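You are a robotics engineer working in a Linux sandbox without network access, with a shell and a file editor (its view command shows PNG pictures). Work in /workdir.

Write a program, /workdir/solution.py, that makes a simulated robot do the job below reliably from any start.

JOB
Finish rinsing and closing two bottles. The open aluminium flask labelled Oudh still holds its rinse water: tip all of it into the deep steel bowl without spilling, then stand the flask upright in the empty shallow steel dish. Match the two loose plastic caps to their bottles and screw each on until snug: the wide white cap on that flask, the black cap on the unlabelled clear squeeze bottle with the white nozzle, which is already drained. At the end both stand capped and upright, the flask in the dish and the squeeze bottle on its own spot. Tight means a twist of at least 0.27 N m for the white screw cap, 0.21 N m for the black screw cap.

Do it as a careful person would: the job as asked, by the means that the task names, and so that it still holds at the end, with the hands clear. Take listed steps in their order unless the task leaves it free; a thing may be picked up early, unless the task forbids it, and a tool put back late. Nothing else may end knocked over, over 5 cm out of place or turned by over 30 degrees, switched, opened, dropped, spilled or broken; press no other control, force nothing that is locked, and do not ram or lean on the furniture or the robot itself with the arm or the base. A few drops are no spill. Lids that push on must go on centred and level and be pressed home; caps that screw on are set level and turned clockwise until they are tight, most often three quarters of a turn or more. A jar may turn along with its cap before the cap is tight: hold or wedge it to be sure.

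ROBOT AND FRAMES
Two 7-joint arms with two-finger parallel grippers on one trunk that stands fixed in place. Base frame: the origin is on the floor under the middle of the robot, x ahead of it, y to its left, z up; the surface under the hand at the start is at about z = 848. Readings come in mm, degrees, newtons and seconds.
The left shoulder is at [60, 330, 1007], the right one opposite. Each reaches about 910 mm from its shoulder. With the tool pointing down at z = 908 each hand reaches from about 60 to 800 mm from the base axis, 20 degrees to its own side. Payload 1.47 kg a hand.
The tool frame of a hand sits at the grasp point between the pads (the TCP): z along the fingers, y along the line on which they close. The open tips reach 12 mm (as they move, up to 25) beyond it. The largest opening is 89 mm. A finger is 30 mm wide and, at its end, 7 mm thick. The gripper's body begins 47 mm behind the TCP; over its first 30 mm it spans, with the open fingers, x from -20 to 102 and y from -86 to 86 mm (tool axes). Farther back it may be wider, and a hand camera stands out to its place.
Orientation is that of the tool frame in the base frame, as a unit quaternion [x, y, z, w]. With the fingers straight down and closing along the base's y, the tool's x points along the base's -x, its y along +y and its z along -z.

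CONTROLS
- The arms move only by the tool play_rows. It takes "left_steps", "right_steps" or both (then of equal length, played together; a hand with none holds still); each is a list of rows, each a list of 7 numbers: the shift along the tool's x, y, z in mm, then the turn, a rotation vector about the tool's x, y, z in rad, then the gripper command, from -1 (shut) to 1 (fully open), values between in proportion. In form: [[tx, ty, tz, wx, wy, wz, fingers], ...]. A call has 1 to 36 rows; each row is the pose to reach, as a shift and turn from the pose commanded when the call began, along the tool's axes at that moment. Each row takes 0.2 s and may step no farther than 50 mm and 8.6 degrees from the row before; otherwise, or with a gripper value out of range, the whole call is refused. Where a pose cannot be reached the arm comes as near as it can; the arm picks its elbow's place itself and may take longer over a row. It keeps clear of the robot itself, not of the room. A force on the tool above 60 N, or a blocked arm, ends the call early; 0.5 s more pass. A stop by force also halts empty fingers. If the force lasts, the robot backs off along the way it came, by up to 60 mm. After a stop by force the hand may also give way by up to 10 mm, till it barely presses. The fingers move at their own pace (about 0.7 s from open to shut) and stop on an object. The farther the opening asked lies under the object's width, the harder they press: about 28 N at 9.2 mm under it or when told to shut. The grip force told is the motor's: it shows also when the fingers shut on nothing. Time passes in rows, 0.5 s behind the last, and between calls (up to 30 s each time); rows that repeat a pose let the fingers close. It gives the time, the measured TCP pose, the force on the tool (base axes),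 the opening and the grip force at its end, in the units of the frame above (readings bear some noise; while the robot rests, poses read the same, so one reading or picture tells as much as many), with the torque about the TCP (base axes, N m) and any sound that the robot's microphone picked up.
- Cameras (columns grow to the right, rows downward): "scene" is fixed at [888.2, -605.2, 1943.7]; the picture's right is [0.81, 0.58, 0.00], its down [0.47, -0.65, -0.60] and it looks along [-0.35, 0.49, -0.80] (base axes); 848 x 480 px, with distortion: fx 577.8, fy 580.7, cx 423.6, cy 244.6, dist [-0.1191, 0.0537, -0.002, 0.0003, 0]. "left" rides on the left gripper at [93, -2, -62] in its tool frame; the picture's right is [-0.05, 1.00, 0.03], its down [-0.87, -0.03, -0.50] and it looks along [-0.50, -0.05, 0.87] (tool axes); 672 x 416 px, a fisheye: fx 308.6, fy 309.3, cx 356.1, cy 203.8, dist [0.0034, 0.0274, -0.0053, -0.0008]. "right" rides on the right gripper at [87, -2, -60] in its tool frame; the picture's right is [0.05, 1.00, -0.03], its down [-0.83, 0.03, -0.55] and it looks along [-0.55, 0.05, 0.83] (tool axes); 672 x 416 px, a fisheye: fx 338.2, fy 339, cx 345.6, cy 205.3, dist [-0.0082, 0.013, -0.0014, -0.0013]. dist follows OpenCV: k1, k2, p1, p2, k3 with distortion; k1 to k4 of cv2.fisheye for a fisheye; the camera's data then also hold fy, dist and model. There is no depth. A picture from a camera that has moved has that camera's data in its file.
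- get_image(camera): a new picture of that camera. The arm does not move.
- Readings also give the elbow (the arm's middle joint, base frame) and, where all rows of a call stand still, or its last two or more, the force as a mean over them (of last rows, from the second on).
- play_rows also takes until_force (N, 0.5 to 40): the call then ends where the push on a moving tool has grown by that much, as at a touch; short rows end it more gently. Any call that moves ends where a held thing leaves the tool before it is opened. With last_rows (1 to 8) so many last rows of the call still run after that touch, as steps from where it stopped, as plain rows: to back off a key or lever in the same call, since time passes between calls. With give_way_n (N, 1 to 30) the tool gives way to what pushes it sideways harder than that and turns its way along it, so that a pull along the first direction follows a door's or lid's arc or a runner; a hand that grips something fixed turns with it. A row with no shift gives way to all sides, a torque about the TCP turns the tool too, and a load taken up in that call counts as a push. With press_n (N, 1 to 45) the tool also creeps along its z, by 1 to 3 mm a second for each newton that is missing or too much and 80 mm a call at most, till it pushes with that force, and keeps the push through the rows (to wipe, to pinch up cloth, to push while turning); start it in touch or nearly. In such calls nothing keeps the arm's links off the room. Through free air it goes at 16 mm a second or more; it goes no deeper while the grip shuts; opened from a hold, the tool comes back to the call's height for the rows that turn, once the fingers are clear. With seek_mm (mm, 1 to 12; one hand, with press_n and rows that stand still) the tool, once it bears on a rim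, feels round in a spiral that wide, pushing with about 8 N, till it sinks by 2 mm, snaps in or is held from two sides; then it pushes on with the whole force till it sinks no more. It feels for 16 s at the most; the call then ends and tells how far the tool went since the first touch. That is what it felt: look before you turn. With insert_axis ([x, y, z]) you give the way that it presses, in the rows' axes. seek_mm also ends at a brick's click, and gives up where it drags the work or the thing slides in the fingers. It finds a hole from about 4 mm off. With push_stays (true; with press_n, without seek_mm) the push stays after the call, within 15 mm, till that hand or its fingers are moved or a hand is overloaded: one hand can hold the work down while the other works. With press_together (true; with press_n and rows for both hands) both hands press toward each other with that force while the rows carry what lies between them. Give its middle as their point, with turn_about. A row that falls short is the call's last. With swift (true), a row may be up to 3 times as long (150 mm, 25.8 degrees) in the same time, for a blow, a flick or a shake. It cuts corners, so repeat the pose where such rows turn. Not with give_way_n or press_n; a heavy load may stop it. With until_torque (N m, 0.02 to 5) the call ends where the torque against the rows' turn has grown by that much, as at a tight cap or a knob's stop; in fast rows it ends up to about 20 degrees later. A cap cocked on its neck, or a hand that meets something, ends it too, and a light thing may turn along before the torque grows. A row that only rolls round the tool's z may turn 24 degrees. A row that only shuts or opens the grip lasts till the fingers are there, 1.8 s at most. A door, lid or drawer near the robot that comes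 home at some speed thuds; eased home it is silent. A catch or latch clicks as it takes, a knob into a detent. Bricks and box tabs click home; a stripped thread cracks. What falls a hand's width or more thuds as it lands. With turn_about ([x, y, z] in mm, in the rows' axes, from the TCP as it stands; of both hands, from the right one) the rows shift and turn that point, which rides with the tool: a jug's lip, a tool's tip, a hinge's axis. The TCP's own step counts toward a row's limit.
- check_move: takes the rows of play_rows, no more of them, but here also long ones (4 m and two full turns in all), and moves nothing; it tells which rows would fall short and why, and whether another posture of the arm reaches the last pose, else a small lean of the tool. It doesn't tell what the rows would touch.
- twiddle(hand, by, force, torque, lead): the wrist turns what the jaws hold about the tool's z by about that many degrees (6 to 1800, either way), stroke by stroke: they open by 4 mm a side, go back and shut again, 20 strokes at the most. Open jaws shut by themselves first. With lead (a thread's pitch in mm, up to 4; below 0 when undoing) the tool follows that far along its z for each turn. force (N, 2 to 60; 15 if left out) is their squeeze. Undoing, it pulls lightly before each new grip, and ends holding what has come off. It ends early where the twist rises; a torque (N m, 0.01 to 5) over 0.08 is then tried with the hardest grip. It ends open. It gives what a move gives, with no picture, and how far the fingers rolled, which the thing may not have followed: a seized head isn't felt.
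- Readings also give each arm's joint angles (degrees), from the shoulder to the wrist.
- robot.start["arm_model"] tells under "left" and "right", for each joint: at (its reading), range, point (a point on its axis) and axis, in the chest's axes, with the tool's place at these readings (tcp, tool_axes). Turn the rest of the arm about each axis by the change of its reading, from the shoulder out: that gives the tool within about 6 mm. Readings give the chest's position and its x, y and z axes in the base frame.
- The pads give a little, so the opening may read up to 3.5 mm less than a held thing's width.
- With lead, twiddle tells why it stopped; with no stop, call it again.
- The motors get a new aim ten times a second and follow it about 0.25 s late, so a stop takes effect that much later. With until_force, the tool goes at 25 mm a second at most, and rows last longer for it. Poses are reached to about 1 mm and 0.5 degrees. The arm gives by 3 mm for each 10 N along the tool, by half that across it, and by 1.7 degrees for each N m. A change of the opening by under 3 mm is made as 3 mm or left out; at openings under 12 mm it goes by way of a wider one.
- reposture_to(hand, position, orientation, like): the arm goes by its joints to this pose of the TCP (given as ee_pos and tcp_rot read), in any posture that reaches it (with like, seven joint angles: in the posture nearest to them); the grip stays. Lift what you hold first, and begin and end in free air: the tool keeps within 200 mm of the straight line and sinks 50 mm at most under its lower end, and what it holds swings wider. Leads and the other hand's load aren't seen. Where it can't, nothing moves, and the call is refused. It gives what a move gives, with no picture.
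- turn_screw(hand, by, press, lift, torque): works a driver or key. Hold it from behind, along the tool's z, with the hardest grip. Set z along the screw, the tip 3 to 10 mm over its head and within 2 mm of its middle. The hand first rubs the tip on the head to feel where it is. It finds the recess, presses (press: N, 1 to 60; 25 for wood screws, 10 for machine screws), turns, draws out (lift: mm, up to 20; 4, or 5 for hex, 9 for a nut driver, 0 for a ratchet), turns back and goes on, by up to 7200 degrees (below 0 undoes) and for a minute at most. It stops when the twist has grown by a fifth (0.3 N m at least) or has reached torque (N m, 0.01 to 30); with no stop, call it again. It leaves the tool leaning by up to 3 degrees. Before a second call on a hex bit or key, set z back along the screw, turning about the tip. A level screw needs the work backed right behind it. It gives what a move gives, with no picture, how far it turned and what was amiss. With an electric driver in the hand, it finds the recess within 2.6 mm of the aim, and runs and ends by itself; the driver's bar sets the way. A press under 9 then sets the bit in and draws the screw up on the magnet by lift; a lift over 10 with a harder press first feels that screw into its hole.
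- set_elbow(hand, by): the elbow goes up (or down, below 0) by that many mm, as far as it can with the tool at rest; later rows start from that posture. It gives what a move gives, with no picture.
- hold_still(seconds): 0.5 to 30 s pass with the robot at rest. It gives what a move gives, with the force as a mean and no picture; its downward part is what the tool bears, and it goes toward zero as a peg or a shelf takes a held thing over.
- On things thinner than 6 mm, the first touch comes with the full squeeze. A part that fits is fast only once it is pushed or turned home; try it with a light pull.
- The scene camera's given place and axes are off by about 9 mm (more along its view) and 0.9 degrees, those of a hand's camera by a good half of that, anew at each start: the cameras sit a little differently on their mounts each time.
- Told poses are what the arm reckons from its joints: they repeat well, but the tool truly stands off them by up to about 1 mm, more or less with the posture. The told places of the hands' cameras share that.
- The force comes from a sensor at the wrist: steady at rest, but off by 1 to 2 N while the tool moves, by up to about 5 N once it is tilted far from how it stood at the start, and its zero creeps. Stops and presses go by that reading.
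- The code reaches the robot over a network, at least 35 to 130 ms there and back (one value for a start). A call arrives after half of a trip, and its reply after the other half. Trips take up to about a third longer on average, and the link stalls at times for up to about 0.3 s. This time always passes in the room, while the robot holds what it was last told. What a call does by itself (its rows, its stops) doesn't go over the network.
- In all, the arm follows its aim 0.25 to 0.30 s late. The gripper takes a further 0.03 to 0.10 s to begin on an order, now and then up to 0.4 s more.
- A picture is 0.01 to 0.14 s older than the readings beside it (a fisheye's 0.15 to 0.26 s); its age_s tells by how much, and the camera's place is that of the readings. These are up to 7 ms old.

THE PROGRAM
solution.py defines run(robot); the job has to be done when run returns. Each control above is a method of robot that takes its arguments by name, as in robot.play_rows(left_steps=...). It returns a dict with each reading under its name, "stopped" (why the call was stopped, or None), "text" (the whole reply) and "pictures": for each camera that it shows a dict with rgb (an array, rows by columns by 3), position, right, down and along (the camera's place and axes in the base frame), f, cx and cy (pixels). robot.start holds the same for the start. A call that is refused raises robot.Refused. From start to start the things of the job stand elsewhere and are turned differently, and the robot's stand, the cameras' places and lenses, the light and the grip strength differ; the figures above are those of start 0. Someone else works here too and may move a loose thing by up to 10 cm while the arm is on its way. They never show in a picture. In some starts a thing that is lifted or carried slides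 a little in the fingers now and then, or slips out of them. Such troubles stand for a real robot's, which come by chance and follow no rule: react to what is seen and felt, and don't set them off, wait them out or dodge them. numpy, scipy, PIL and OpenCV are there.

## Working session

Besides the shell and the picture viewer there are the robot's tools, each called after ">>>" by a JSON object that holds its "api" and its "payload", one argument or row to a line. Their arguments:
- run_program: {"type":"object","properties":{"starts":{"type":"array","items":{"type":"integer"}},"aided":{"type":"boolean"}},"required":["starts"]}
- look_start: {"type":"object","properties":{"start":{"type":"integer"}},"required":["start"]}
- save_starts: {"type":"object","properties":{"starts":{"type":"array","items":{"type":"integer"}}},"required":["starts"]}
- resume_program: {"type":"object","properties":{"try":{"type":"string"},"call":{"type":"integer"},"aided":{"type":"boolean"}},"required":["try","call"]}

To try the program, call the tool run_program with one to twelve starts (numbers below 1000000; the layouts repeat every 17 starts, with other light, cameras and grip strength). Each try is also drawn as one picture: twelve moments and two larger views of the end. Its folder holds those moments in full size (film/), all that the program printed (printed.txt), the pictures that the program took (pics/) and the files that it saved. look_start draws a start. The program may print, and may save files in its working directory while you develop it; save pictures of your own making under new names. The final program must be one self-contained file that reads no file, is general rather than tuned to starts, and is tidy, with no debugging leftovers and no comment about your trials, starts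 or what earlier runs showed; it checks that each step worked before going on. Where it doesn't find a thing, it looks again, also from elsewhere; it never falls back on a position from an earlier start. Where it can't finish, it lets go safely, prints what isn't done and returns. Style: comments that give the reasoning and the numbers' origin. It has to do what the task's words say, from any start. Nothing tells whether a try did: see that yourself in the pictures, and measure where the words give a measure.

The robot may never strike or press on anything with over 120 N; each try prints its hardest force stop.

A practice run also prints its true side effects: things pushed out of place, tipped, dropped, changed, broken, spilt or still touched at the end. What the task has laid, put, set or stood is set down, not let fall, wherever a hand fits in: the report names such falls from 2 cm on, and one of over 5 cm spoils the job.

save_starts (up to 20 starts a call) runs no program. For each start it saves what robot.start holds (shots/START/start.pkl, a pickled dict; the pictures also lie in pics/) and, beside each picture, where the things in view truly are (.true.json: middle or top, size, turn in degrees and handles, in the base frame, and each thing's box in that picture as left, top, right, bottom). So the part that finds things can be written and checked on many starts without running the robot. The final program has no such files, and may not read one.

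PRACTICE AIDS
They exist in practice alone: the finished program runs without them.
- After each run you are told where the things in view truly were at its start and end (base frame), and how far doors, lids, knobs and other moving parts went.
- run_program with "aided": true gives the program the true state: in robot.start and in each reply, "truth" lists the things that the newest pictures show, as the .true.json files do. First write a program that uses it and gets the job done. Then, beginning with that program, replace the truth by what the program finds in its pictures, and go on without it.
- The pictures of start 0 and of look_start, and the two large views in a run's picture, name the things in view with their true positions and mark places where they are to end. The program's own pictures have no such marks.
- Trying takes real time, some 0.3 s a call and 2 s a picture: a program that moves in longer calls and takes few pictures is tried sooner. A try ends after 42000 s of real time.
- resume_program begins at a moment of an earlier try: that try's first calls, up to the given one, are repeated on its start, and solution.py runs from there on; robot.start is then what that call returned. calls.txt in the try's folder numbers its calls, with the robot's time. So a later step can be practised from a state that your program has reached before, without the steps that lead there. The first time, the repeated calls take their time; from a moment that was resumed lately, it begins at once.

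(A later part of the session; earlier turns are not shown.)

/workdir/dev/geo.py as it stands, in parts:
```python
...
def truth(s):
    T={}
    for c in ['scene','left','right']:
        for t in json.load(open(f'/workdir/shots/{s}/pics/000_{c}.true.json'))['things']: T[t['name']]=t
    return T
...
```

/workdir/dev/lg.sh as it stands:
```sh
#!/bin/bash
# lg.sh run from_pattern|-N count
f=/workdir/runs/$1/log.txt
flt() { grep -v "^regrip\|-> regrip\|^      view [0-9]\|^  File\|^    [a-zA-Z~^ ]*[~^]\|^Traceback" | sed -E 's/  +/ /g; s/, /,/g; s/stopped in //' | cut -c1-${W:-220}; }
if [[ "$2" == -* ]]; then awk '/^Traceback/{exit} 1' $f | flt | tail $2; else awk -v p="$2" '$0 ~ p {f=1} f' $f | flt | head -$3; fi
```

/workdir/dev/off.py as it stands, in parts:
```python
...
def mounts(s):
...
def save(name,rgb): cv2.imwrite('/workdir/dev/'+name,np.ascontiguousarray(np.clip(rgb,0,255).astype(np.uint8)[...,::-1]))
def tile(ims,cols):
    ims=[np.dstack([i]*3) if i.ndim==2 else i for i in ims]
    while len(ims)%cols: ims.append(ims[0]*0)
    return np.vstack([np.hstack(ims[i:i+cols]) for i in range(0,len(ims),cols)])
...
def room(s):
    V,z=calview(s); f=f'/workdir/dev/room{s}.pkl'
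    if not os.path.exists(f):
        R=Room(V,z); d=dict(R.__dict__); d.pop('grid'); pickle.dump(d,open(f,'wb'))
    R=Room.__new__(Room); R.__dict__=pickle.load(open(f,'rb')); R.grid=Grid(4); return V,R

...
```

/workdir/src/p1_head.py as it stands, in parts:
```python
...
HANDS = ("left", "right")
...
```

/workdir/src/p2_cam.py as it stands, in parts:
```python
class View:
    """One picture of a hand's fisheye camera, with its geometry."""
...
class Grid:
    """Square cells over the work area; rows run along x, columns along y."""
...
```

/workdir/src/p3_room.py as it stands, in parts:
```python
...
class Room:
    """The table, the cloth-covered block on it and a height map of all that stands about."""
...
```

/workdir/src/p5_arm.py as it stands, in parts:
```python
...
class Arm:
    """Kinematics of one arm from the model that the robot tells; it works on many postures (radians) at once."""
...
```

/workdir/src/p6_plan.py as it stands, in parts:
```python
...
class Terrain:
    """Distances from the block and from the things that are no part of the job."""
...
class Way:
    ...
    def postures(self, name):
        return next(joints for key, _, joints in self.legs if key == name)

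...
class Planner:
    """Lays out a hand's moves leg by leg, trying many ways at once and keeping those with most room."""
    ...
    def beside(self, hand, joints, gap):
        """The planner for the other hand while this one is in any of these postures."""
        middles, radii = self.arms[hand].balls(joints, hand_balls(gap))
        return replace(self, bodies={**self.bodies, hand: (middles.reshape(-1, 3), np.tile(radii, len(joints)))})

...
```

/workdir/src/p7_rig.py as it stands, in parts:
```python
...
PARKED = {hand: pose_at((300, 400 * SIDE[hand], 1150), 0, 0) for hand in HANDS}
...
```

View /workdir/runs/016_start0/film.png

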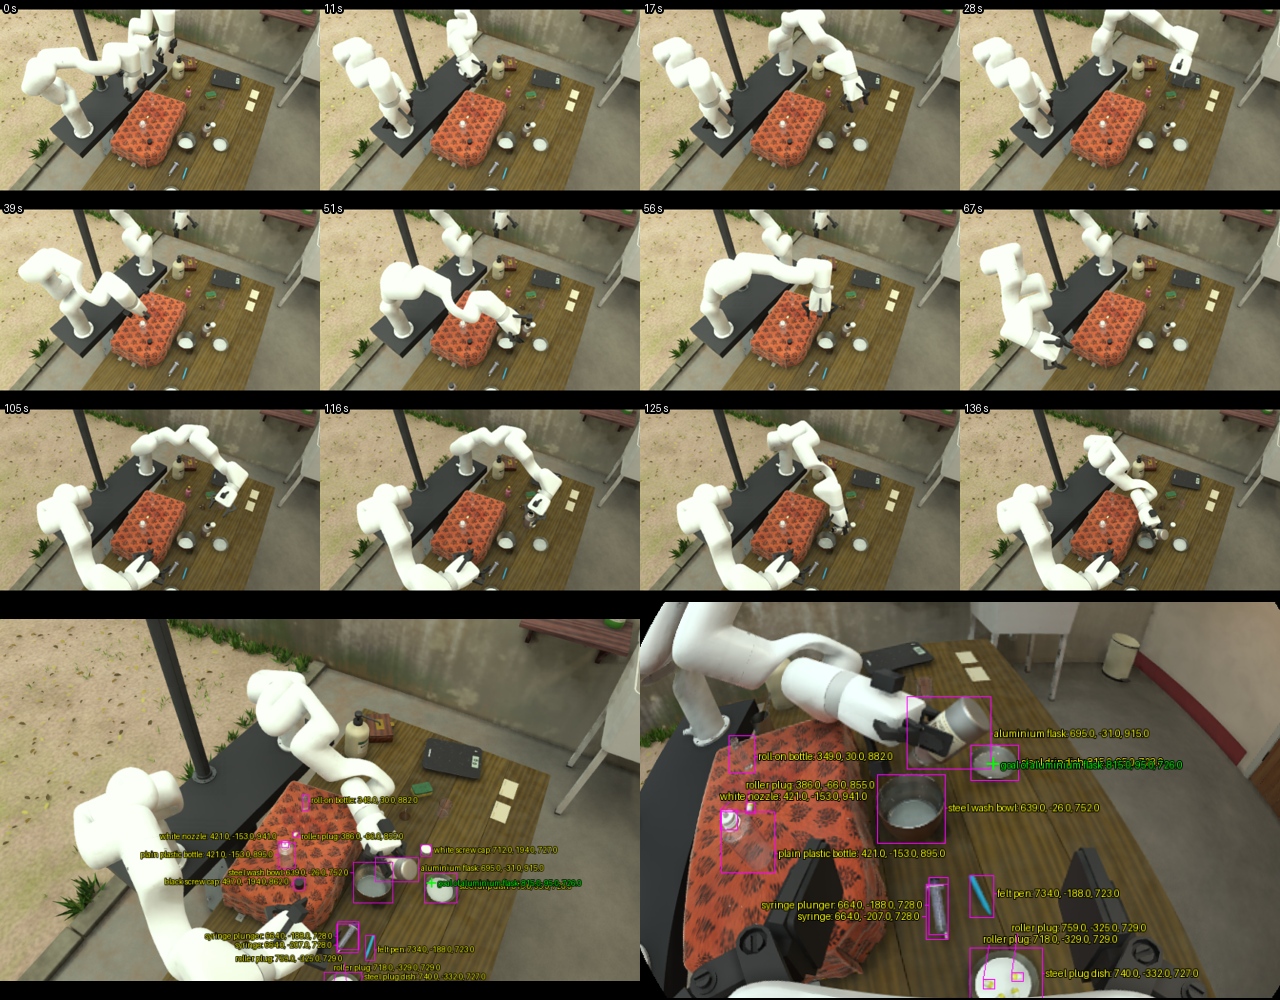

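```bash
cd /workdir && echo == 5; dev/lg.sh 016_start5 -100 | grep -v hold_s | sed -E 's/ q \[[^]]*\]//' | tail -42 | cut -c1-170; echo == 9;  dev/lg.sh 016_start9 -30 | grep -v hold_s | sed -E 's/ q \[[^]]*\]//' | tail -12 | cut -c1-170; echo == 8; grep "TRUE alu\|TRUE steel drip\|^carry\|^set_down\|^take" runs/016_start8/log.txt | cut -c1-130 | head -20
```

```text
== 5
 248 t482 play_r r [ 413.7 -142.7 953.3] yaw 220.2 F [-0.1,0.3,0.0] T [-0.07,-0.04,0.01] g 35.6 
 249 t484 play_r r [ 414.8 -143.1 951.8] yaw -59.8 F [0.3,0.0,0.1] T [-0.01,0.0,0.02] g 35.6 
 251 t486 play_r r [ 414.6 -143.3 952.6] yaw -60.3 F [-0.4,-0.7,2.4] T [-0.03,0.03,0.0] g 25.5 
 252 t487 play_r r [ 414.1 -143.5 952.6] yaw -62.7 F [0.5,0.1,0.6] T [0.04,0.02,-0.13] g 25.5 {'press_n': 4,'until_torque': 0.2} row 3 (right hand): the torque grew by th
 253 t488 play_r r [ 414.1 -143.4 952.3] yaw -62.5 F [0.2,0.1,0.0] T [-0.02,-0.01,0.02] g 36.4 
 254 t490 play_r r [ 414.1 -143.5 952.3] yaw -60.1 F [0.0,0.0,0.1] T [0.0,-0.03,0.01] g 36.4 
 256 t492 play_r r [ 414.3 -143.4 952.4] yaw -60.2 F [0.5,0.1,0.1] T [-0.02,-0.02,0.01] g 25.2 
 257 t493 play_r r [ 414.3 -143.4 952.4] yaw -61.3 F [0.7,0.0,0.1] T [0.01,-0.01,0.09] g 25.2 
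 259 t495 play_r r [ 414.4 -143.3 952.4] yaw -62.8 F [0.5,0.4,0.2] T [-0.05,-0.02,0.09] g 25.2 
 261 t497 play_r r [ 414.4 -143.3 952.4] yaw -64.2 F [0.3,0.0,0.0] T [-0.02,-0.02,0.1] g 25.2 
 263 t499 play_r r [ 414.4 -143.3 952.4] yaw -65.8 F [0.1,0.1,0.1] T [-0.03,-0.05,0.08] g 25.2 
 265 t501 play_r r [ 414.4 -143.3 952.4] yaw -67.2 F [0.0,-0.2,0.3] T [0.01,-0.06,0.07] g 25.2 
 267 t503 play_r r [ 414.3 -143.3 952.4] yaw -68.8 F [0.0,-0.2,0.4] T [0.02,-0.05,0.07] g 25.2 
 269 t505 play_r r [ 414.3 -143.3 952.4] yaw -70.4 F [0.1,-0.2,0.3] T [0.01,-0.01,0.07] g 25.2 
 271 t507 play_r r [ 414.3 -143.3 952.4] yaw -71.8 F [0.1,-0.1,0.1] T [0.0,-0.04,0.06] g 25.2 
 273 t509 play_r r [ 414.3 -143.4 952.4] yaw -73.2 F [-0.2,0.1,0.0] T [-0.03,-0.04,0.08] g 25.2 
 275 t511 play_r r [ 414.3 -143.4 952.3] yaw -74.8 F [0.1,-0.1,-0.1] T [0.01,-0.01,0.09] g 25.2 
 277 t513 play_r r [ 414.3 -143.4 952.3] yaw -76.2 F [-0.1,-0.1,-0.1] T [0.0,-0.04,0.11] g 25.2 
 279 t515 play_r r [ 414.2 -143.4 952.3] yaw -77.7 F [0.1,-0.1,0.0] T [0.0,-0.02,0.12] g 25.2 
 281 t517 play_r r [ 414.1 -143.4 952.3] yaw -79.3 F [0.1,-0.2,0.2] T [0.01,-0.04,0.14] g 25.2 
 283 t519 play_r r [ 414.2 -143.4 952.3] yaw -80.6 F [0.4,-0.1,0.1] T [0.01,0.01,0.15] g 25.2 
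 285 t521 play_r r [ 414.1 -143.3 952.3] yaw -82.0 F [0.3,-0.1,-0.1] T [0.0,-0.03,0.17] g 25.2 
 287 t523 play_r r [ 414.6 -143.2 952.3] yaw -83.8 F [-0.6,-0.2,0.1] T [0.01,0.0,0.2] g 25.2 
 289 t525 play_r r [ 414.5 -143.1 952.3] yaw -85.1 F [-1.4,0.1,0.1] T [0.05,0.09,0.23] g 25.2 
 291 t527 play_r r [ 414. -143.2 952.3] yaw -86.5 F [-0.5,-0.8,0.0] T [0.02,0.0,0.24] g 25.2 
 293 t529 play_r r [ 414.3 -143.1 952.3] yaw -87.9 F [-1.0,-0.4,0.2] T [-0.01,0.03,0.25] g 25.2 
 295 t531 play_r r [ 414.5 -143.3 952.3] yaw -89.7 F [-1.9,0.1,0.4] T [0.02,0.02,0.24] g 25.2 
 297 t533 play_r r [ 414.1 -143.3 952.3] yaw 269.1 F [-0.9,-0.2,0.2] T [0.0,0.01,0.22] g 25.2 
 299 t536 play_r r [ 414.3 -143.3 952.3] yaw 267.2 F [-1.7,0.2,0.2] T [0.03,0.01,0.24] g 25.2 
 301 t538 play_r r [ 414.4 -143.3 952.3] yaw 265.8 F [-2.0,0.6,0.2] T [0.01,0.08,0.25] g 25.2 
 303 t540 play_r r [ 414.3 -143.3 952.3] yaw 264.4 F [-1.4,0.7,0.1] T [-0.02,0.14,0.23] g 25.2 
 305 t542 play_r r [ 414.2 -143.2 952.2] yaw 263.0 F [-1.1,-0.1,0.4] T [-0.01,0.08,0.23] g 25.2 
 307 t544 play_r r [ 414.3 -143.2 952.3] yaw 261.7 F [-2.0,0.5,0.5] T [0.0,0.14,0.26] g 25.2 
 309 t546 play_r r [ 414.1 -143.1 952.3] yaw 260.2 F [-1.4,-0.1,0.5] T [0.03,0.1,0.26] g 25.2 
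 311 t548 play_r r [ 413.9 -143.4 952.2] yaw 258.2 F [-1.4,-1.1,0.2] T [-0.08,0.04,0.27] g 25.2 
 313 t550 play_r r [ 413.9 -143. 952.2] yaw 257.0 F [-1.4,-0.3,0.1] T [-0.03,0.12,0.28] g 25.2 
 315 t552 play_r r [ 414.5 -143. 952.2] yaw 255.4 F [-2.4,0.1,0.4] T [-0.01,0.08,0.29] g 25.2 
 317 t554 play_r r [ 413.9 -143.1 952.2] yaw 253.9 F [-2.0,-0.3,0.4] T [0.01,0.14,0.29] g 25.2 
 319 t556 play_r r [ 413.9 -143. 952.2] yaw 252.5 F [-1.5,0.3,0.4] T [-0.01,0.1,0.29] g 25.2 
 321 t558 play_r r [ 413.7 -143.2 952.2] yaw 251.2 F [-2.2,0.3,0.2] T [-0.1,0.08,0.36] g 25.2 
 323 t560 play_r r [ 414.5 -143.5 952.6] yaw 250.4 F [0.0,0.0,0.2] T [0.01,-0.03,0.0] g 36.1 
 REFUSED play_rows play_rows was refused: row 1 steps farther than a row can; nothing moved
== 9
 266 t540 play_r r [ 385.7 -168.6 940.5] yaw -68.8 F [0.4,0.1,0.1] T [-0.03,0.03,0.04] g 25.2 
 268 t542 play_r r [ 385.7 -168.5 940.5] yaw -70.2 F [0.1,0.1,0.5] T [-0.03,-0.01,0.05] g 25.2 
 270 t545 play_r r [ 385.7 -168.5 940.5] yaw -71.6 F [0.4,0.2,0.3] T [-0.05,0.01,0.04] g 25.2 
 272 t547 play_r r [ 385.7 -168.5 940.5] yaw -73.3 F [0.0,-0.3,0.4] T [0.02,-0.01,0.06] g 25.2 
 274 t549 play_r r [ 385.7 -168.6 940.5] yaw -74.9 F [-0.1,-0.2,0.6] T [0.02,-0.04,0.05] g 25.2 
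 276 t551 play_r r [ 385.7 -168.5 940.5] yaw -76.0 F [0.0,0.0,0.4] T [0.01,-0.01,0.05] g 25.2 
 278 t554 play_r r [ 385.8 -168.6 940.5] yaw -77.7 F [-0.3,0.0,0.4] T [0.01,-0.05,0.05] g 25.2 
 280 t556 play_r r [ 385.8 -168.5 940.5] yaw -79.1 F [-0.1,0.4,0.5] T [-0.05,-0.03,0.06] g 25.2 
 282 t558 play_r r [ 385.7 -168.5 940.5] yaw -80.3 F [-0.4,0.0,0.4] T [-0.01,-0.03,0.22] g 25.2 
 284 t560 play_r r [ 385.6 -168.4 940.4] yaw -81.2 F [-0.5,-0.3,0.6] T [0.01,0.0,0.55] g 25.2 
 286 t562 play_r r [ 385.9 -168.7 940.4] yaw -82.3 F [-0.3,0.2,0.2] T [-0.05,-0.05,0.0] g 36.0 
 REFUSED play_rows play_rows was refused: row 1 steps farther than a row can; nothing moved
== 8
        TRUE aluminium flask [546.0, -170.0, 767.0] foot [706.0, 829.0] yaw -91.0 tilt 0
        TRUE steel drip dish [436.0, -147.0, 715.0] foot [706.0, 723.0] yaw -91.0 tilt 0
take Way(right 2.5 grip [545, -175, 765, 72, 58, 0, 0] q[0, 29, 0, 127, 92, 54, -152] | approach [523, -242, 1086, 72, 58, 0, 0] q
        TRUE aluminium flask [547.0, -169.0, 768.0] foot [706.0, 829.0] yaw -92.0 tilt 0
carry Way(right 2.0 lift [545, -174, 886, 72, 58, 0, 0] q[2, 11, -2, 131, 82, 55, -134] | cross [607, -29, 886, 87, 58, 0, 0] q[11
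        TRUE aluminium flask [607.0, -29.0, 879.0] foot [815.0, 944.0] yaw -78.0 tilt 5
        TRUE aluminium flask [567.0, -1.0, 894.0] foot [823.0, 964.0] yaw -92.0 tilt 130
carry Way(right 0.6 lift [606, -30, 921, 87, 58, 0, 0] q[10, 26, 4, 105, 72, 57, -120] | cross [438, -152, 921, 102, 58, 0, 0] q[1
        TRUE aluminium flask [439.0, -157.0, 918.0] foot [856.0, 981.0] yaw -63.0 tilt 2
set_down right flask [ 438.3 -145.2  711.4]
        TRUE aluminium flask [441.0, -153.0, 771.0] foot [710.0, 833.0] yaw -63.0 tilt 0
take Way(left 0.9 grip [442, -146, 766, -96, 84, 0, 0] q[32, 50, 0, 110, 112, 76, -161] | approach [449, -76, 1086, -96, 84, 0, 0]
        TRUE aluminium flask [440.0, -154.0, 772.0] foot [710.0, 833.0] yaw -63.0 tilt 0
take Way(right 3.2 grip [525, -259, 734, -72, 0, 0, 0] q[9, 25, 0, 128, 0, 27, 81] | approach [525, -259, 1086, -72, 0, 0, 0] q[9,
carry Way(right 1.6 lift [524, -260, 961, -72, 0, 0, 0] q[7, 0, 2, 118, 0, 62, 81] | cross [440, -154, 961, -57, 0, 0, 0] q[15, -9
        TRUE aluminium flask [439.0, -155.0, 772.0] foot [710.0, 833.0] yaw -62.0 tilt 0
        TRUE steel drip dish [440.0, -145.0, 715.0] foot [706.0, 723.0] yaw -93.0 tilt 0
        TRUE aluminium flask [439.0, -155.0, 771.0] foot [710.0, 833.0] yaw -62.0 tilt 0
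take Way(left 1.2 grip [857, 48, 891, -48, 58, 0, 0] q[16, 61, 0, 55, 71, 28, -87] | approach [810, 100, 1086, -48, 58, 0, 0] q[16
carry Way(left 0.8 lift [857, 48, 966, -48, 58, 0, 0] q[16, 56, -1, 55, 63, 31, -77] | cross [428, 42, 966, -93, 58, 0, 0] q[4, -6
```

```bash
cd /workdir && dev/lg.sh 016_start2 "^seat_cap.*bottle" 110 | grep -v hold_s | sed -E 's/ q \[[^]]*\]//' | cut -c1-200 | head -62
```

```text
seat_cap left bottle
 222 t476 play_r l [460. 84.6 851.3] yaw -3.3 F [0.7,-0.7,-0.1] T [0.1,0.1,0.02] g 25.9 
 TRUE black screw cap [459.0,85.0,839.0] foot [826.0,853.0] yaw -63.0 tilt 0
 227 t482 play_r l [460. 84.9 833.6] yaw -2.9 F [0.5,-0.8,0.2] T [0.13,0.08,0.01] g 25.9 {'until_force': 3} row 15 (left hand): the force on the tool changed by as much as was asked; the commande
 228 t493 play_r l [461.2 83.9 823.6] yaw -2.7 F [1.2,-0.7,0.8] T [0.1,0.13,0.01] g 25.9 {'press_n': 8,'seek_mm': 4} row 2 (left hand): it sank and bears again,or is held from two sides; the comm
tighten left black cap
 229 t497 play_r l [460.5 82.4 822.9] yaw -82.8 F [-2.1,-1.9,3.5] T [0.07,0.24,0.03] g 25.9 {'press_n': 4,'until_torque': 0.2} 
 230 t499 play_r l [460.1 82.3 822.8] yaw -82.9 F [0.8,-0.8,-0.2] T [0.12,0.12,0.01] g 35.9 
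 231 t501 play_r l [461.2 83.9 821.4] yaw -2.7 F [0.9,-0.9,0.0] T [0.13,0.13,0.0] g 35.9 
 233 t503 play_r l [461.8 83.5 821.3] yaw -2.9 F [0.8,-0.9,-0.1] T [0.15,0.1,0.01] g 25.7 
 234 t507 play_r l [460.7 81.9 820.7] yaw -83.0 F [-3.7,-1.9,6.1] T [0.16,0.22,0.03] g 25.7 {'press_n': 4,'until_torque': 0.2} 
 235 t508 play_r l [461.2 81.6 820.7] yaw -83.1 F [0.6,-1.1,-0.3] T [0.16,0.08,0.02] g 36.5 
 236 t510 play_r l [462. 83.5 818.4] yaw -2.5 F [1.0,-1.4,0.0] T [0.19,0.12,0.01] g 36.5 
 238 t513 play_r l [461.5 83.7 818.1] yaw -2.6 F [0.7,-1.4,-0.1] T [0.16,0.1,0.01] g 25.1 
 239 t517 play_r l [460.8 82.7 817.1] yaw -82.9 F [-3.6,-2.7,4.5] T [0.09,0.18,0.03] g 25.1 {'press_n': 4,'until_torque': 0.2} 
 240 t518 play_r l [460.7 82.8 817.2] yaw -83.1 F [0.6,-1.1,-0.2] T [0.15,0.08,0.02] g 35.9 
 241 t520 play_r l [462. 83.4 815.3] yaw -2.4 F [0.7,-1.3,0.2] T [0.2,0.09,0.01] g 35.9 
 243 t523 play_r l [461.6 83.6 814.9] yaw -2.6 F [0.5,-1.3,-0.1] T [0.15,0.09,0.01] g 25.9 
 244 t526 play_r l [460.8 82. 814.1] yaw -82.7 F [-2.8,-1.9,4.1] T [0.16,0.16,0.03] g 25.9 {'press_n': 4,'until_torque': 0.2} 
 245 t528 play_r l [460.5 82.1 814.2] yaw -82.8 F [0.7,-0.9,-0.2] T [0.13,0.1,0.01] g 35.6 
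 246 t530 play_r l [461.9 84.1 811.5] yaw -2.6 F [0.5,-1.0,-0.2] T [0.16,0.05,0.0] g 35.6 
 248 t532 play_r l [461.9 83.8 811.9] yaw -2.7 F [0.5,-1.5,-0.1] T [0.17,0.07,0.0] g 25.9 
 249 t534 play_r l [461.7 83.5 812.1] yaw -5.4 F [0.9,-1.2,-0.2] T [0.18,0.09,-0.1] g 25.9 {'press_n': 4,'until_torque': 0.2} row 3 (left hand): the torque grew by the amount asked; the commanded
 250 t535 play_r l [461.7 83.4 812. ] yaw -5.4 F [0.6,-1.0,-0.3] T [0.15,0.1,0.02] g 35.6 
 251 t537 play_r l [461.6 83.4 812.1] yaw -2.9 F [0.6,-1.1,-0.3] T [0.17,0.08,0.02] g 35.6 
 253 t539 play_r l [461.7 83.4 812.1] yaw -2.9 F [0.5,-1.1,-0.1] T [0.16,0.07,0.01] g 25.9 
 254 t540 play_r l [461.6 83.3 812.1] yaw -4.2 F [0.5,-1.4,-0.3] T [0.16,0.07,0.08] g 25.9 
 256 t542 play_r l [461.6 83.3 812.1] yaw -5.8 F [0.4,-1.5,-0.2] T [0.18,0.06,0.07] g 25.9 
 258 t545 play_r l [461.6 83.2 812.1] yaw -7.2 F [0.5,-1.5,-0.3] T [0.16,0.06,0.08] g 25.9 
 260 t547 play_r l [461.6 83.2 812.1] yaw -8.8 F [0.6,-1.6,-0.4] T [0.17,0.09,0.07] g 25.9 
 262 t549 play_r l [461.5 83.1 812.1] yaw -10.3 F [0.7,-1.3,-0.2] T [0.16,0.09,0.07] g 25.9 
 264 t551 play_r l [461.5 83. 812.1] yaw -11.8 F [0.6,-1.2,0.0] T [0.16,0.08,0.06] g 25.9 
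 266 t554 play_r l [461.5 83. 812. ] yaw -13.4 F [0.5,-1.3,-0.2] T [0.17,0.06,0.05] g 25.9 
 268 t556 play_r l [461.5 83. 812. ] yaw -14.8 F [0.5,-1.4,-0.2] T [0.17,0.07,0.04] g 25.9 
 270 t558 play_r l [461.5 83.4 812.1] yaw -16.3 F [0.1,-2.8,-0.2] T [0.18,0.09,0.05] g 25.9 
 272 t560 play_r l [461.5 83. 812. ] yaw -17.8 F [0.4,-2.0,-0.2] T [0.17,0.08,0.07] g 25.9 
 274 t562 play_r l [461.5 83.1 811.9] yaw -19.3 F [0.4,-2.0,-0.2] T [0.18,0.09,0.09] g 25.9 
 276 t564 play_r l [461.5 83. 811.9] yaw -20.7 F [0.2,-2.0,-0.2] T [0.16,0.08,0.1] g 25.9 
 278 t567 play_r l [461.4 83.2 812. ] yaw -22.3 F [0.3,-2.5,-0.3] T [0.16,0.09,0.12] g 25.9 
 280 t569 play_r l [461.4 83. 811.9] yaw -23.7 F [0.2,-2.5,-0.2] T [0.16,0.07,0.12] g 25.9 
 282 t571 play_r l [461.3 83.4 812. ] yaw -25.1 F [-0.1,-3.6,-0.2] T [0.16,0.1,0.14] g 25.9 
 284 t573 play_r l [461.3 83.1 811.9] yaw -26.5 F [0.3,-2.9,-0.2] T [0.16,0.08,0.16] g 25.9 
 286 t576 play_r l [461.3 83.4 812. ] yaw -27.9 F [0.0,-3.6,-0.1] T [0.17,0.09,0.15] g 25.9 
 288 t578 play_r l [461.2 83.1 811.9] yaw -29.3 F [0.2,-2.9,-0.2] T [0.11,0.06,0.16] g 25.9 
 290 t580 play_r l [461.2 83.3 812.1] yaw -30.9 F [-0.1,-3.8,-0.1] T [0.15,0.09,0.2] g 25.9 
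 292 t582 play_r l [461.2 83. 812. ] yaw -32.4 F [-0.4,-3.9,0.1] T [0.16,0.09,0.16] g 25.9 
 294 t584 play_r l [461.3 83. 811.9] yaw -34.2 F [-0.4,-3.9,0.1] T [0.13,0.1,0.14] g 25.9 
 296 t587 play_r l [461.1 83.2 811.9] yaw -35.6 F [-0.4,-3.8,0.0] T [0.14,0.07,0.15] g 25.9 
 298 t589 play_r l [461.2 83.1 811.9] yaw -37.0 F [-0.5,-3.9,-0.1] T [0.18,0.07,0.16] g 25.9 
 300 t591 play_r l [461.3 83. 811.9] yaw -38.4 F [-0.5,-3.7,0.2] T [0.14,0.09,0.15] g 25.9 
 302 t593 play_r l [461.4 82.9 811.9] yaw -40.1 F [-1.0,-3.7,-0.2] T [0.1,0.07,0.15] g 25.9 
 304 t595 play_r l [461.2 83. 811.8] yaw -41.6 F [-0.6,-3.7,-0.1] T [0.11,0.05,0.12] g 25.9 
 306 t598 play_r l [461. 83.1 811.8] yaw -43.0 F [-0.5,-4.1,-0.2] T [0.16,0.06,0.13] g 25.9 
 308 t600 play_r l [461.1 83. 811.8] yaw -44.7 F [-0.8,-4.0,-0.1] T [0.13,0.04,0.15] g 25.9 
 310 t602 play_r l [461. 83. 811.8] yaw -46.1 F [-0.4,-4.2,-0.2] T [0.16,0.06,0.15] g 25.9 
 312 t604 play_r l [461.1 82.9 811.9] yaw -47.5 F [-0.7,-4.0,-0.3] T [0.08,0.07,0.16] g 25.9 
 314 t606 play_r l [461.4 82.7 811.8] yaw -49.0 F [-1.3,-4.2,0.2] T [0.14,0.08,0.16] g 25.9 
 316 t609 play_r l [461. 82.8 811.8] yaw -50.6 F [-0.4,-4.1,0.1] T [0.17,0.1,0.16] g 25.9 
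 318 t611 play_r l [461.4 82.5 811.7] yaw -52.0 F [-1.2,-4.0,0.4] T [0.13,0.1,0.17] g 25.9 
 320 t613 play_r l [461.1 82.6 811.7] yaw -53.4 F [-0.6,-4.0,0.0] T [0.15,0.08,0.23] g 25.9 
 322 t615 play_r l [461.4 82.5 811.7] yaw -54.9 F [-1.3,-4.1,0.3] T [0.13,0.1,0.24] g 25.9 
 324 t617 play_r l [461. 82.6 811.7] yaw -56.5 F [-0.6,-4.2,0.0] T [0.15,0.08,0.27] g 25.9 
```

```bash
cd /workdir && grep -H "TRUE" runs/01[56]*/log.txt | grep -v "tilt 0$" | cut -c1-150; grep -H -- "-> look" runs/01[56]*/log.txt | python -c "
import sys,re
for l in sys.stdin:
    v=[float(x) for x in re.findall(r'-?\d+\.\d*',l.split('look')[1])]
    if abs(v[0])+abs(v[1])>4.5: print(l.strip())
"; grep -H "heard\|leant" runs/01[56]*/log.txt | sed -E 's/: +([0-9]+) .*\{/ \1 {/' ; echo; grep "TRUE\|^carry\|^take\|^set_down\|^seat" runs/016_start8/log.txt | cut -c1-110 | sed -n '18,60p'; sed -n 60,70p runs/016_start6/calls.txt | cut -c1-200
```

```text
runs/015_start1/log.txt:        TRUE aluminium flask [749.0, -39.0, 882.0] foot [812.0, 951.0] yaw -157.0 tilt 134
runs/015_start3/log.txt:        TRUE aluminium flask [618.0, -74.0, 904.0] foot [842.0, 965.0] yaw -78.0 tilt 1
runs/015_start3/log.txt:        TRUE aluminium flask [599.0, -35.0, 903.0] foot [835.0, 971.0] yaw -145.0 tilt 135
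runs/015_start3/log.txt:        TRUE aluminium flask [599.0, -36.0, 903.0] foot [835.0, 971.0] yaw -145.0 tilt 135
runs/016_start2/log.txt:        TRUE aluminium flask [560.0, 13.0, 892.0] foot [820.0, 964.0] yaw -91.0 tilt 135
runs/016_start2/log.txt:        TRUE aluminium flask [447.0, -135.0, 931.0] foot [869.0, 993.0] yaw -77.0 tilt 1
runs/016_start4/log.txt:        TRUE aluminium flask [663.0, -115.0, 888.0] foot [826.0, 950.0] yaw 77.0 tilt 1
runs/016_start4/log.txt:        TRUE aluminium flask [708.0, -114.0, 893.0] foot [825.0, 962.0] yaw -161.0 tilt 135
runs/016_start4/log.txt:        TRUE aluminium flask [834.0, -15.0, 937.0] foot [873.0, 1001.0] yaw 90.0 tilt 4
runs/016_start5/log.txt:        TRUE aluminium flask [737.0, -67.0, 896.0] foot [830.0, 961.0] yaw 174.0 tilt 135
runs/016_start6/log.txt:        TRUE aluminium flask [637.0, -132.0, 874.0] foot [806.0, 942.0] yaw 50.0 tilt 12
runs/016_start6/log.txt:        TRUE aluminium flask [610.0, -206.0, 922.0] foot [848.0, 995.0] yaw -66.0 tilt 146
runs/016_start6/log.txt:        TRUE aluminium flask [817.0, 5.0, 911.0] foot [843.0, 978.0] yaw 50.0 tilt 12
runs/016_start7/log.txt:        TRUE aluminium flask [529.0, 23.0, 896.0] foot [825.0, 968.0] yaw -42.0 tilt 135
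runs/016_start8/log.txt:        TRUE aluminium flask [607.0, -29.0, 879.0] foot [815.0, 944.0] yaw -78.0 tilt 5
runs/016_start8/log.txt:        TRUE aluminium flask [567.0, -1.0, 894.0] foot [823.0, 964.0] yaw -92.0 tilt 130
runs/016_start8/log.txt:        TRUE aluminium flask [439.0, -157.0, 918.0] foot [856.0, 981.0] yaw -63.0 tilt 2
runs/016_start9/log.txt:        TRUE aluminium flask [691.0, -97.0, 892.0] foot [820.0, 964.0] yaw 141.0 tilt 134
runs/016_start4/log.txt:  -> look [-4.7 -3.   0. ]
runs/016_start4/log.txt:  -> look [-2.9  2.9  0. ]
runs/016_start6/log.txt:  -> look [ 2.6 -2.1  0. ]
runs/016_start8/log.txt:  -> look [ 1.9 -7.5  0. ]
runs/016_start8/log.txt:  -> look [0.2 5.5 0. ]
runs/016_start9/log.txt:  -> look [-0.8  3.9  0. ]
runs/016_start0/log.txt 71 {'the left wrist leant on something, up to 36 N': '', 'stops so far': 1}
runs/016_start4/log.txt 155 {'heard': 'thud'}

set_down right flask [ 438.3 -145.2  711.4]
        TRUE aluminium flask [441.0, -153.0, 771.0] foot [710.0, 833.0] yaw -63.0 tilt 0
take Way(left 0.9 grip [442, -146, 766, -96, 84, 0, 0] q[32, 50, 0, 110, 112, 76, -161] | approach [449, -76, 
        TRUE aluminium flask [440.0, -154.0, 772.0] foot [710.0, 833.0] yaw -63.0 tilt 0
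take Way(right 3.2 grip [525, -259, 734, -72, 0, 0, 0] q[9, 25, 0, 128, 0, 27, 81] | approach [525, -259, 1086
        TRUE white screw cap [523.0, -259.0, 714.0] foot [706.0, 722.0] yaw -92.0 tilt 0
carry Way(right 1.6 lift [524, -260, 961, -72, 0, 0, 0] q[7, 0, 2, 118, 0, 62, 81] | cross [440, -154, 961, -5
seat_cap right flask
        TRUE white screw cap [440.0, -153.0, 860.0] foot [852.0, 868.0] yaw -77.0 tilt 0
        TRUE aluminium flask [439.0, -155.0, 772.0] foot [710.0, 833.0] yaw -62.0 tilt 0
        TRUE steel drip dish [440.0, -145.0, 715.0] foot [706.0, 723.0] yaw -93.0 tilt 0
        TRUE white screw cap [439.0, -155.0, 829.0] foot [820.0, 837.0] yaw 15.0 tilt 0
        TRUE aluminium flask [439.0, -155.0, 771.0] foot [710.0, 833.0] yaw -62.0 tilt 0
        TRUE white screw cap [439.0, -155.0, 828.0] foot [820.0, 836.0] yaw 15.0 tilt 0
take Way(left 1.2 grip [857, 48, 891, -48, 58, 0, 0] q[16, 61, 0, 55, 71, 28, -87] | approach [810, 100, 1086,
        TRUE plain plastic bottle [862.0, 44.0, 882.0] foot [836.0, 928.0] yaw -91.0 tilt 0
carry Way(left 0.8 lift [857, 48, 966, -48, 58, 0, 0] q[16, 56, -1, 55, 63, 31, -77] | cross [428, 42, 966, -9
set_down left bottle [428.   36.  707.4]
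        TRUE plain plastic bottle [428.0, 41.0, 752.0] foot [706.0, 797.0] yaw -137.0 tilt 0
take Way(left 1.3 grip [784, 93, 862, 12, 24, 0, 0] q[21, 52, 0, 64, -18, 45, 44] | approach [708, 118, 1086, 
carry Way(left 0.7 lift [785, 93, 901, 12, 24, 0, 0] q[21, 50, 0, 61, -17, 50, 42] | cross [319, -47, 901, 57,
set_down left black cap [324.  -40.  707.4]
        TRUE black screw cap [323.0, -41.0, 719.0] foot [706.0, 732.0] yaw -50.0 tilt 0
take Way(left 2.3 grip [429, 48, 759, -96, 84, 0, 0] q[7, 44, 0, 125, 89, 84, -169] | approach [436, 118, 1086
        TRUE plain plastic bottle [429.0, 41.0, 752.0] foot [706.0, 798.0] yaw -137.0 tilt 0
take Way(right 3.6 grip [324, -41, 735, -12, 0, 0, 0] q[48, 15, 0, 145, 0, 20, 60] | approach [324, -41, 1086,
        TRUE plain plastic bottle [429.0, 41.0, 752.0] foot [706.0, 798.0] yaw -138.0 tilt 0
carry Way(right 3.3 lift [325, -41, 902, -12, 0, 0, 0] q[41, -10, 6, 139, 1, 51, 58] | cross [429, 43, 902, -4
seat_cap right bottle
        TRUE black screw cap [426.0, 44.0, 831.0] foot [818.0, 844.0] yaw -81.0 tilt 0
        TRUE plain plastic bottle [430.0, 43.0, 752.0] foot [706.0, 798.0] yaw -139.0 tilt 0
        TRUE black screw cap [430.0, 43.0, 800.0] foot [787.0, 813.0] yaw -171.0 tilt 0
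        TRUE black screw cap [430.0, 43.0, 799.0] foot [786.0, 812.0] yaw -172.0 tilt 0
take Way(left 1.1 grip [431, 50, 762, -96, 58, 0, 0] q[16, 27, 0, 133, 87, 57, -156] | approach [438, 119, 108
        TRUE black screw cap [430.0, 43.0, 800.0] foot [787.0, 813.0] yaw -172.0 tilt 0
carry Way(left 0.9 lift [431, 50, 798, -96, 58, 0, 0] q[16, 21, 0, 135, 84, 57, -150] | cross [857, 48, 937, -
set_down left bottle [860.6  43.3 836.1]
        TRUE plain plastic bottle [861.0, 43.0, 882.0] foot [836.0, 928.0] yaw -95.0 tilt 0
        TRUE black screw cap [861.0, 43.0, 930.0] foot [917.0, 943.0] yaw -127.0 tilt 0
60 116.1 s hold_still
61 116.2 s get_image
62 117.3 s hold_still
63 117.3 s get_image
64 121.4 s play_rows
65 125.2 s play_rows
66 126.3 s hold_still
67 126.4 s get_image
68 126.5 s check_move
69 130.8 s play_rows
70 135.4 s play_rows
```

```bash
cd /workdir && cat dev/off.py; ls runs/016_start6/pics | tail -12
```

```text
import sys,glob,json,pickle,time,os; sys.path.insert(0,'/workdir/dev')
import geo
src=''.join(open(f).read() for f in sorted(glob.glob('/workdir/src/p*.py')))
exec(compile(src,'all','exec'))
def mounts(s):
    # told camera mount in the tool frame, from the start's readings
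    f=f'/workdir/shots/{s}/start.pkl'
    st=pickle.load(open(f if os.path.exists(f) else '/workdir/shots/0/start.pkl','rb')); M={}
    for h in HANDS:
        p=st['pictures'][h]; R=Rotation.from_quat(st[h+'_tcp_rot']).as_matrix(); t=np.array(st[h+'_ee_pos'])
        Rc=Rotation.from_matrix(np.array([p[k] for k in('right','down','along')]).T).as_matrix()
        M[h]=(R.T@(np.array(p['position'])-t),R.T@Rc)
    return M
def loadview(path,M,gap=89):
    p=json.load(open(path[:-4]+'.json')); p['rgb']=cv2.imread(path)[...,::-1].copy(); h='left' if 'left' in os.path.basename(path) else 'right'
    Rc=Rotation.from_matrix(np.array([p[k] for k in('right','down','along')]).T).as_matrix()
    R=Rc@M[h][1].T; t=np.array(p['position'])-R@M[h][0]
    v=View(p,h,t,R,gap); v.path=path; return v
def survey(run,s,n=99):
    M=mounts(s); return [loadview(f,M) for f in sorted(glob.glob(f'/workdir/runs/{run}_start{s}/pics/*.png')) if 'scene' not in f][:n]
def save(name,rgb): cv2.imwrite('/workdir/dev/'+name,np.ascontiguousarray(np.clip(rgb,0,255).astype(np.uint8)[...,::-1]))
def tile(ims,cols):
    ims=[np.dstack([i]*3) if i.ndim==2 else i for i in ims]
    while len(ims)%cols: ims.append(ims[0]*0)
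    return np.vstack([np.hstack(ims[i:i+cols]) for i in range(0,len(ims),cols)])
np.set_printoptions(precision=2,suppress=True,linewidth=200)
def calview(s,run='013'):
    V=survey(run,s); m,z=pickle.load(open(f'/workdir/dev/cal{s}.pkl','rb'))
    for v in V: v.remount(m[v.hand]); v.valid=v.free_pixels()
    return V,z
def truths(s):
    T=geo.truth(s%17); f=T['aluminium flask']; b=T['plain plastic bottle']; zt=f['foot_top_z'][0]; a=np.radians(b['yaw']); 
    P=lambda t,z:np.array([*t['centre'][:2],z],float)
    d=dict(flask=P(f,zt),bowl=P(T['steel wash bowl'],zt),dish=P(T['steel drip dish'],zt),bottle=P(b,zt+130))
    d['black']=d['bottle']+turn('z',b['yaw']-97)@[76,-41,0]; d['white']=d['flask']+turn('z',b['yaw']-97)@[-13,92,0]
    return d
def crop(v,p,size,out=200):
    # virtual pinhole look at p, upright
    d=p-v.place; D=np.linalg.norm(d); d/=D; r=np.cross(d,UP); r/=np.linalg.norm(r); u=np.cross(d,r)
    t=np.linspace(-size/2,size/2,out); P=p+t[None,:,None]*r+t[:,None,None]*u
    uv=v.project(P).astype(np.float32); return cv2.remap(v.rgb,uv[...,0],uv[...,1],cv2.INTER_CUBIC)
def room(s):
    V,z=calview(s); f=f'/workdir/dev/room{s}.pkl'
    if not os.path.exists(f):
        R=Room(V,z); d=dict(R.__dict__); d.pop('grid'); pickle.dump(d,open(f,'wb'))
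    R=Room.__new__(Room); R.__dict__=pickle.load(open(f,'rb')); R.grid=Grid(4); return V,R

PARK={h:pose_at([300,SIDE[h]*400,1150],0,0) for h in HANDS}
def planner(s):
    R=Room.__new__(Room); R.__dict__=pickle.load(open(f'/workdir/dev/room{s}.pkl','rb')); R.grid=Grid(4); st=geo.start(s%17); arms={h:Arm(st,h) for h in HANDS}
    F=pickle.load(open(f'/workdir/dev/found{s}.pkl','rb')); feet={k:np.array(v[0][0] if isinstance(v,list) else v) for k,v in F.items()}
    P=Planner(arms,Terrain(R,feet),feet,{})
    for h in HANDS:
        q,_=arms[h].postures(PARK[h][None]); q=q[np.argmin(np.abs(q[:,4]))]; P=P.beside(h,q[None],89)
    return P
def show(w):
    print(' ',w.hand,'cost %.2f'%w.cost,' | '.join(f'{n} {np.round(p[-1]).astype(int).tolist()}' for n,p,j in w.legs)); print('      q',[np.round(np.degrees(j[-1])).astype(int).tolist() for n,p,j in w.legs if n in('grip','tip','lower','stroke')])

def topmap(P,s=None,balls=(),sc=1.0):
    R=P.terrain.room; im=np.zeros(R.block.shape+(3,),np.float32); im[R.table]=(90,70,50); im[R.block]=(170,80,60)
    r=np.where(P.terrain.from_clutter==0,R.rises,0); col=cv2.applyColorMap(np.clip(r*1.3,0,255).astype(np.uint8),cv2.COLORMAP_JET)[...,::-1]
    im[r>0]=col[r>0]; im=cv2.resize(im,None,fx=4*sc,fy=4*sc,interpolation=cv2.INTER_NEAREST)
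    px=lambda p:(int((p[1]-R.grid.low[1])*sc),int((p[0]-R.grid.low[0])*sc))
    for n,f in P.feet.items(): cv2.circle(im,px(f),int(KINDS[n].tiers[0][0]*sc),(255,255,255),1)
    if s is not None:
        for n,t in geo.truth(s%17).items():
            a=np.radians(t.get('yaw',0)); t={'size':[6,6,6],'centre':t.get('top',[0,0]),**t}; c=np.array(t['centre'][:2]); ex=np.array([np.cos(a),np.sin(a)])*t['size'][0]/2; ey=np.array([-np.sin(a),np.cos(a)])*t['size'][1]/2
            if n not in('aluminium flask','steel wash bowl','steel drip dish'): cv2.polylines(im,[np.array([px(c+i*ex+j*ey) for i,j in((1,1),(1,-1),(-1,-1),(-1,1))])],True,(255,0,255),1)
    for (c,r),colr in balls:
        m=np.zeros(im.shape[:2],np.uint8)
        for p,rr in zip(c.reshape(-1,3),np.tile(r,len(c.reshape(-1,3))//len(r))): cv2.circle(m,px(p),int(rr*sc),1,-1)
        im[cv2.morphologyEx(m,cv2.MORPH_GRADIENT,np.ones((2,2)))>0]=colr
    return im[::-1,::-1]

def explain(P,w,name,loadlegs=('cross','tip')):
    for n,poses,J in w.legs:
        arm=P.arms[w.hand]; gap=opening_for(name) if n in('grip','approach','leave') else KINDS[name].width
        c,r=arm.balls(J,hand_balls(gap))
        if n in loadlegs:
            h,sz=np.array(KINDS[name].balls).T; c=np.hstack([c,poses[:,None,:3]+(w.offset+h[:,None]*UP)@load_axes(poses).transpose(0,2,1)]); r=np.r_[r,sz]
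        g=(P.terrain.ground(c)-r); cl=P.terrain.clutter(c)-r
        th={k:min((outside(apart(c,f)-R,c[...,2]-f[2]-t)-r).min() for R,t in KINDS[k].tiers) for k,f in P.feet.items() if k!=name}; k=min(th,key=th.get)
        o,orr=P.bodies[OTHER[w.hand]]; ot=((cdist(c.reshape(-1,3),o)-orr).min(1).reshape(len(c),-1)-r).min()
        print('    %-8s ground %4.0f(b%d) clutter %4.0f(b%d) %s %4.0f other %4.0f strain %.2f'%(n,g.min(),g.min(0).argmin(),cl.min(),cl.min(0).argmin(),k,th[k],ot,arm.strain(J).max()),np.round(poses[-1]).astype(int),np.round(np.degrees(J[-1])).astype(int))
076_right.json
076_right.png
078_left.json
078_left.png
083_left.json
083_left.png
092_left.json
092_left.png
094_right.json
094_right.png
102_left.json
102_left.png
```

```bash
cd /workdir && python - <<'E'
s=open('dev/off.py').read()
import re
a=s.index('def mounts(s):'); b=s.index('def save(')
s=s[:a]+'''_dumps={}
def dump(run):
    if run not in _dumps: _dumps[run]=pickle.load(open(f'/workdir/runs/{run}/dump.pkl','rb'))
    return _dumps[run]
def dview(run,i,cal=True):
    D=dump(run); p,h,tool,mount,scr,truth=D['views'][i][:6]; p=dict(p); p['rgb']=cv2.imdecode(p['rgb'],1)
    v=View(p,h,tool,D['mounts'][h] if cal else np.zeros(6),scr); v.truth={}
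    for t in truth or []: v.truth.setdefault(t['name'],[]).append(t)
    v.note=D['views'][i][6:]; return v
def droom(run):
    R=Room.__new__(Room); R.__dict__=dict(dump(run)['room']); R.grid=Grid(4); return R
def dplanner(run,feet):
    D=dump(run); arms={h:Arm(D['start'],h) for h in HANDS}
    P=Planner(arms,Terrain(droom(run),feet),feet,{})
    for h in HANDS:
        q,_=arms[h].postures(PARKED[h][None]); q=q[np.argmin(np.abs(q[:,4]))]; P=P.beside(h,q[None],89)
    return P
'''+s[b:]
a=s.index('def calview'); b=s.index('def truths'); s=s[:a]+s[b:]
a=s.index('def room(s)'); b=s.index('PARK={'); s=s[:a]+s[b:]
open('dev/off.py','w').write(s)
E
grep -n "view [0-9]\|^take\|^seat\|^let_go" runs/016_start8/log.txt | cut -c1-60 | sed -n '19,80p' | tr '\n' ';' | sed -E 's/[0-9]+: +//g; s/Way\(//g' | cut -c1-2500
cat > dev/t.py <<'E'
exec(open('/workdir/dev/off.py').read())
r='016_start8'
ims=[]
for i in (19,23,27,29,35,38,43,49,21):
    v=dview(r,i); im=v.rgb.copy(); cv2.putText(im,str(i),(10,30),0,1,(255,255,0),2); ims.append(cv2.resize(im,None,fx=.75,fy=.75,interpolation=cv2.INTER_AREA))
save('m.png',tile(ims,3))
E
python dev/t.py
```

```text
75:take right 2.5 grip [545, -175, 765, 72, 58, 0, 0] q[;view 18 right;view 19 right;view 20 left;view 21 left;view 22 left;view 23 right;view 24 left;127:let_go right flask;view 25 right;146:take left 0.9 grip [442, -146, 766, -96, 84, 0, 0] q;view 26 left;view 27 left;160:take right 3.2 grip [525, -259, 734, -72, 0, 0, 0] q;view 28 right;view 29 right;180:seat_cap right flask;view 30 right;view 31 left;view 32 left;233:let_go left flask;view 33 left;249:take left 1.2 grip [857, 48, 891, -48, 58, 0, 0] q[1;view 34 left;view 35 left;269:let_go left bottle;view 36 left;285:take left 1.3 grip [784, 93, 862, 12, 24, 0, 0] q[21;view 37 left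;view 38 left;308:let_go left black cap;view 39 left;319:take left 2.3 grip [429, 48, 759, -96, 84, 0, 0] q[7;view 40 left;view 41 left;333:take right 3.6 grip [324, -41, 735, -12, 0, 0, 0] q[;view 42 right;view 43 right;353:seat_cap right bottle;view 44 right;view 45 left;view 46 left;423:let_go left bottle;view 47 left;435:take left 1.1 grip [431, 50, 762, -96, 58, 0, 0] q[1;view 48 left;view 49 left;455:let_go left bottle;view 50 left;
```

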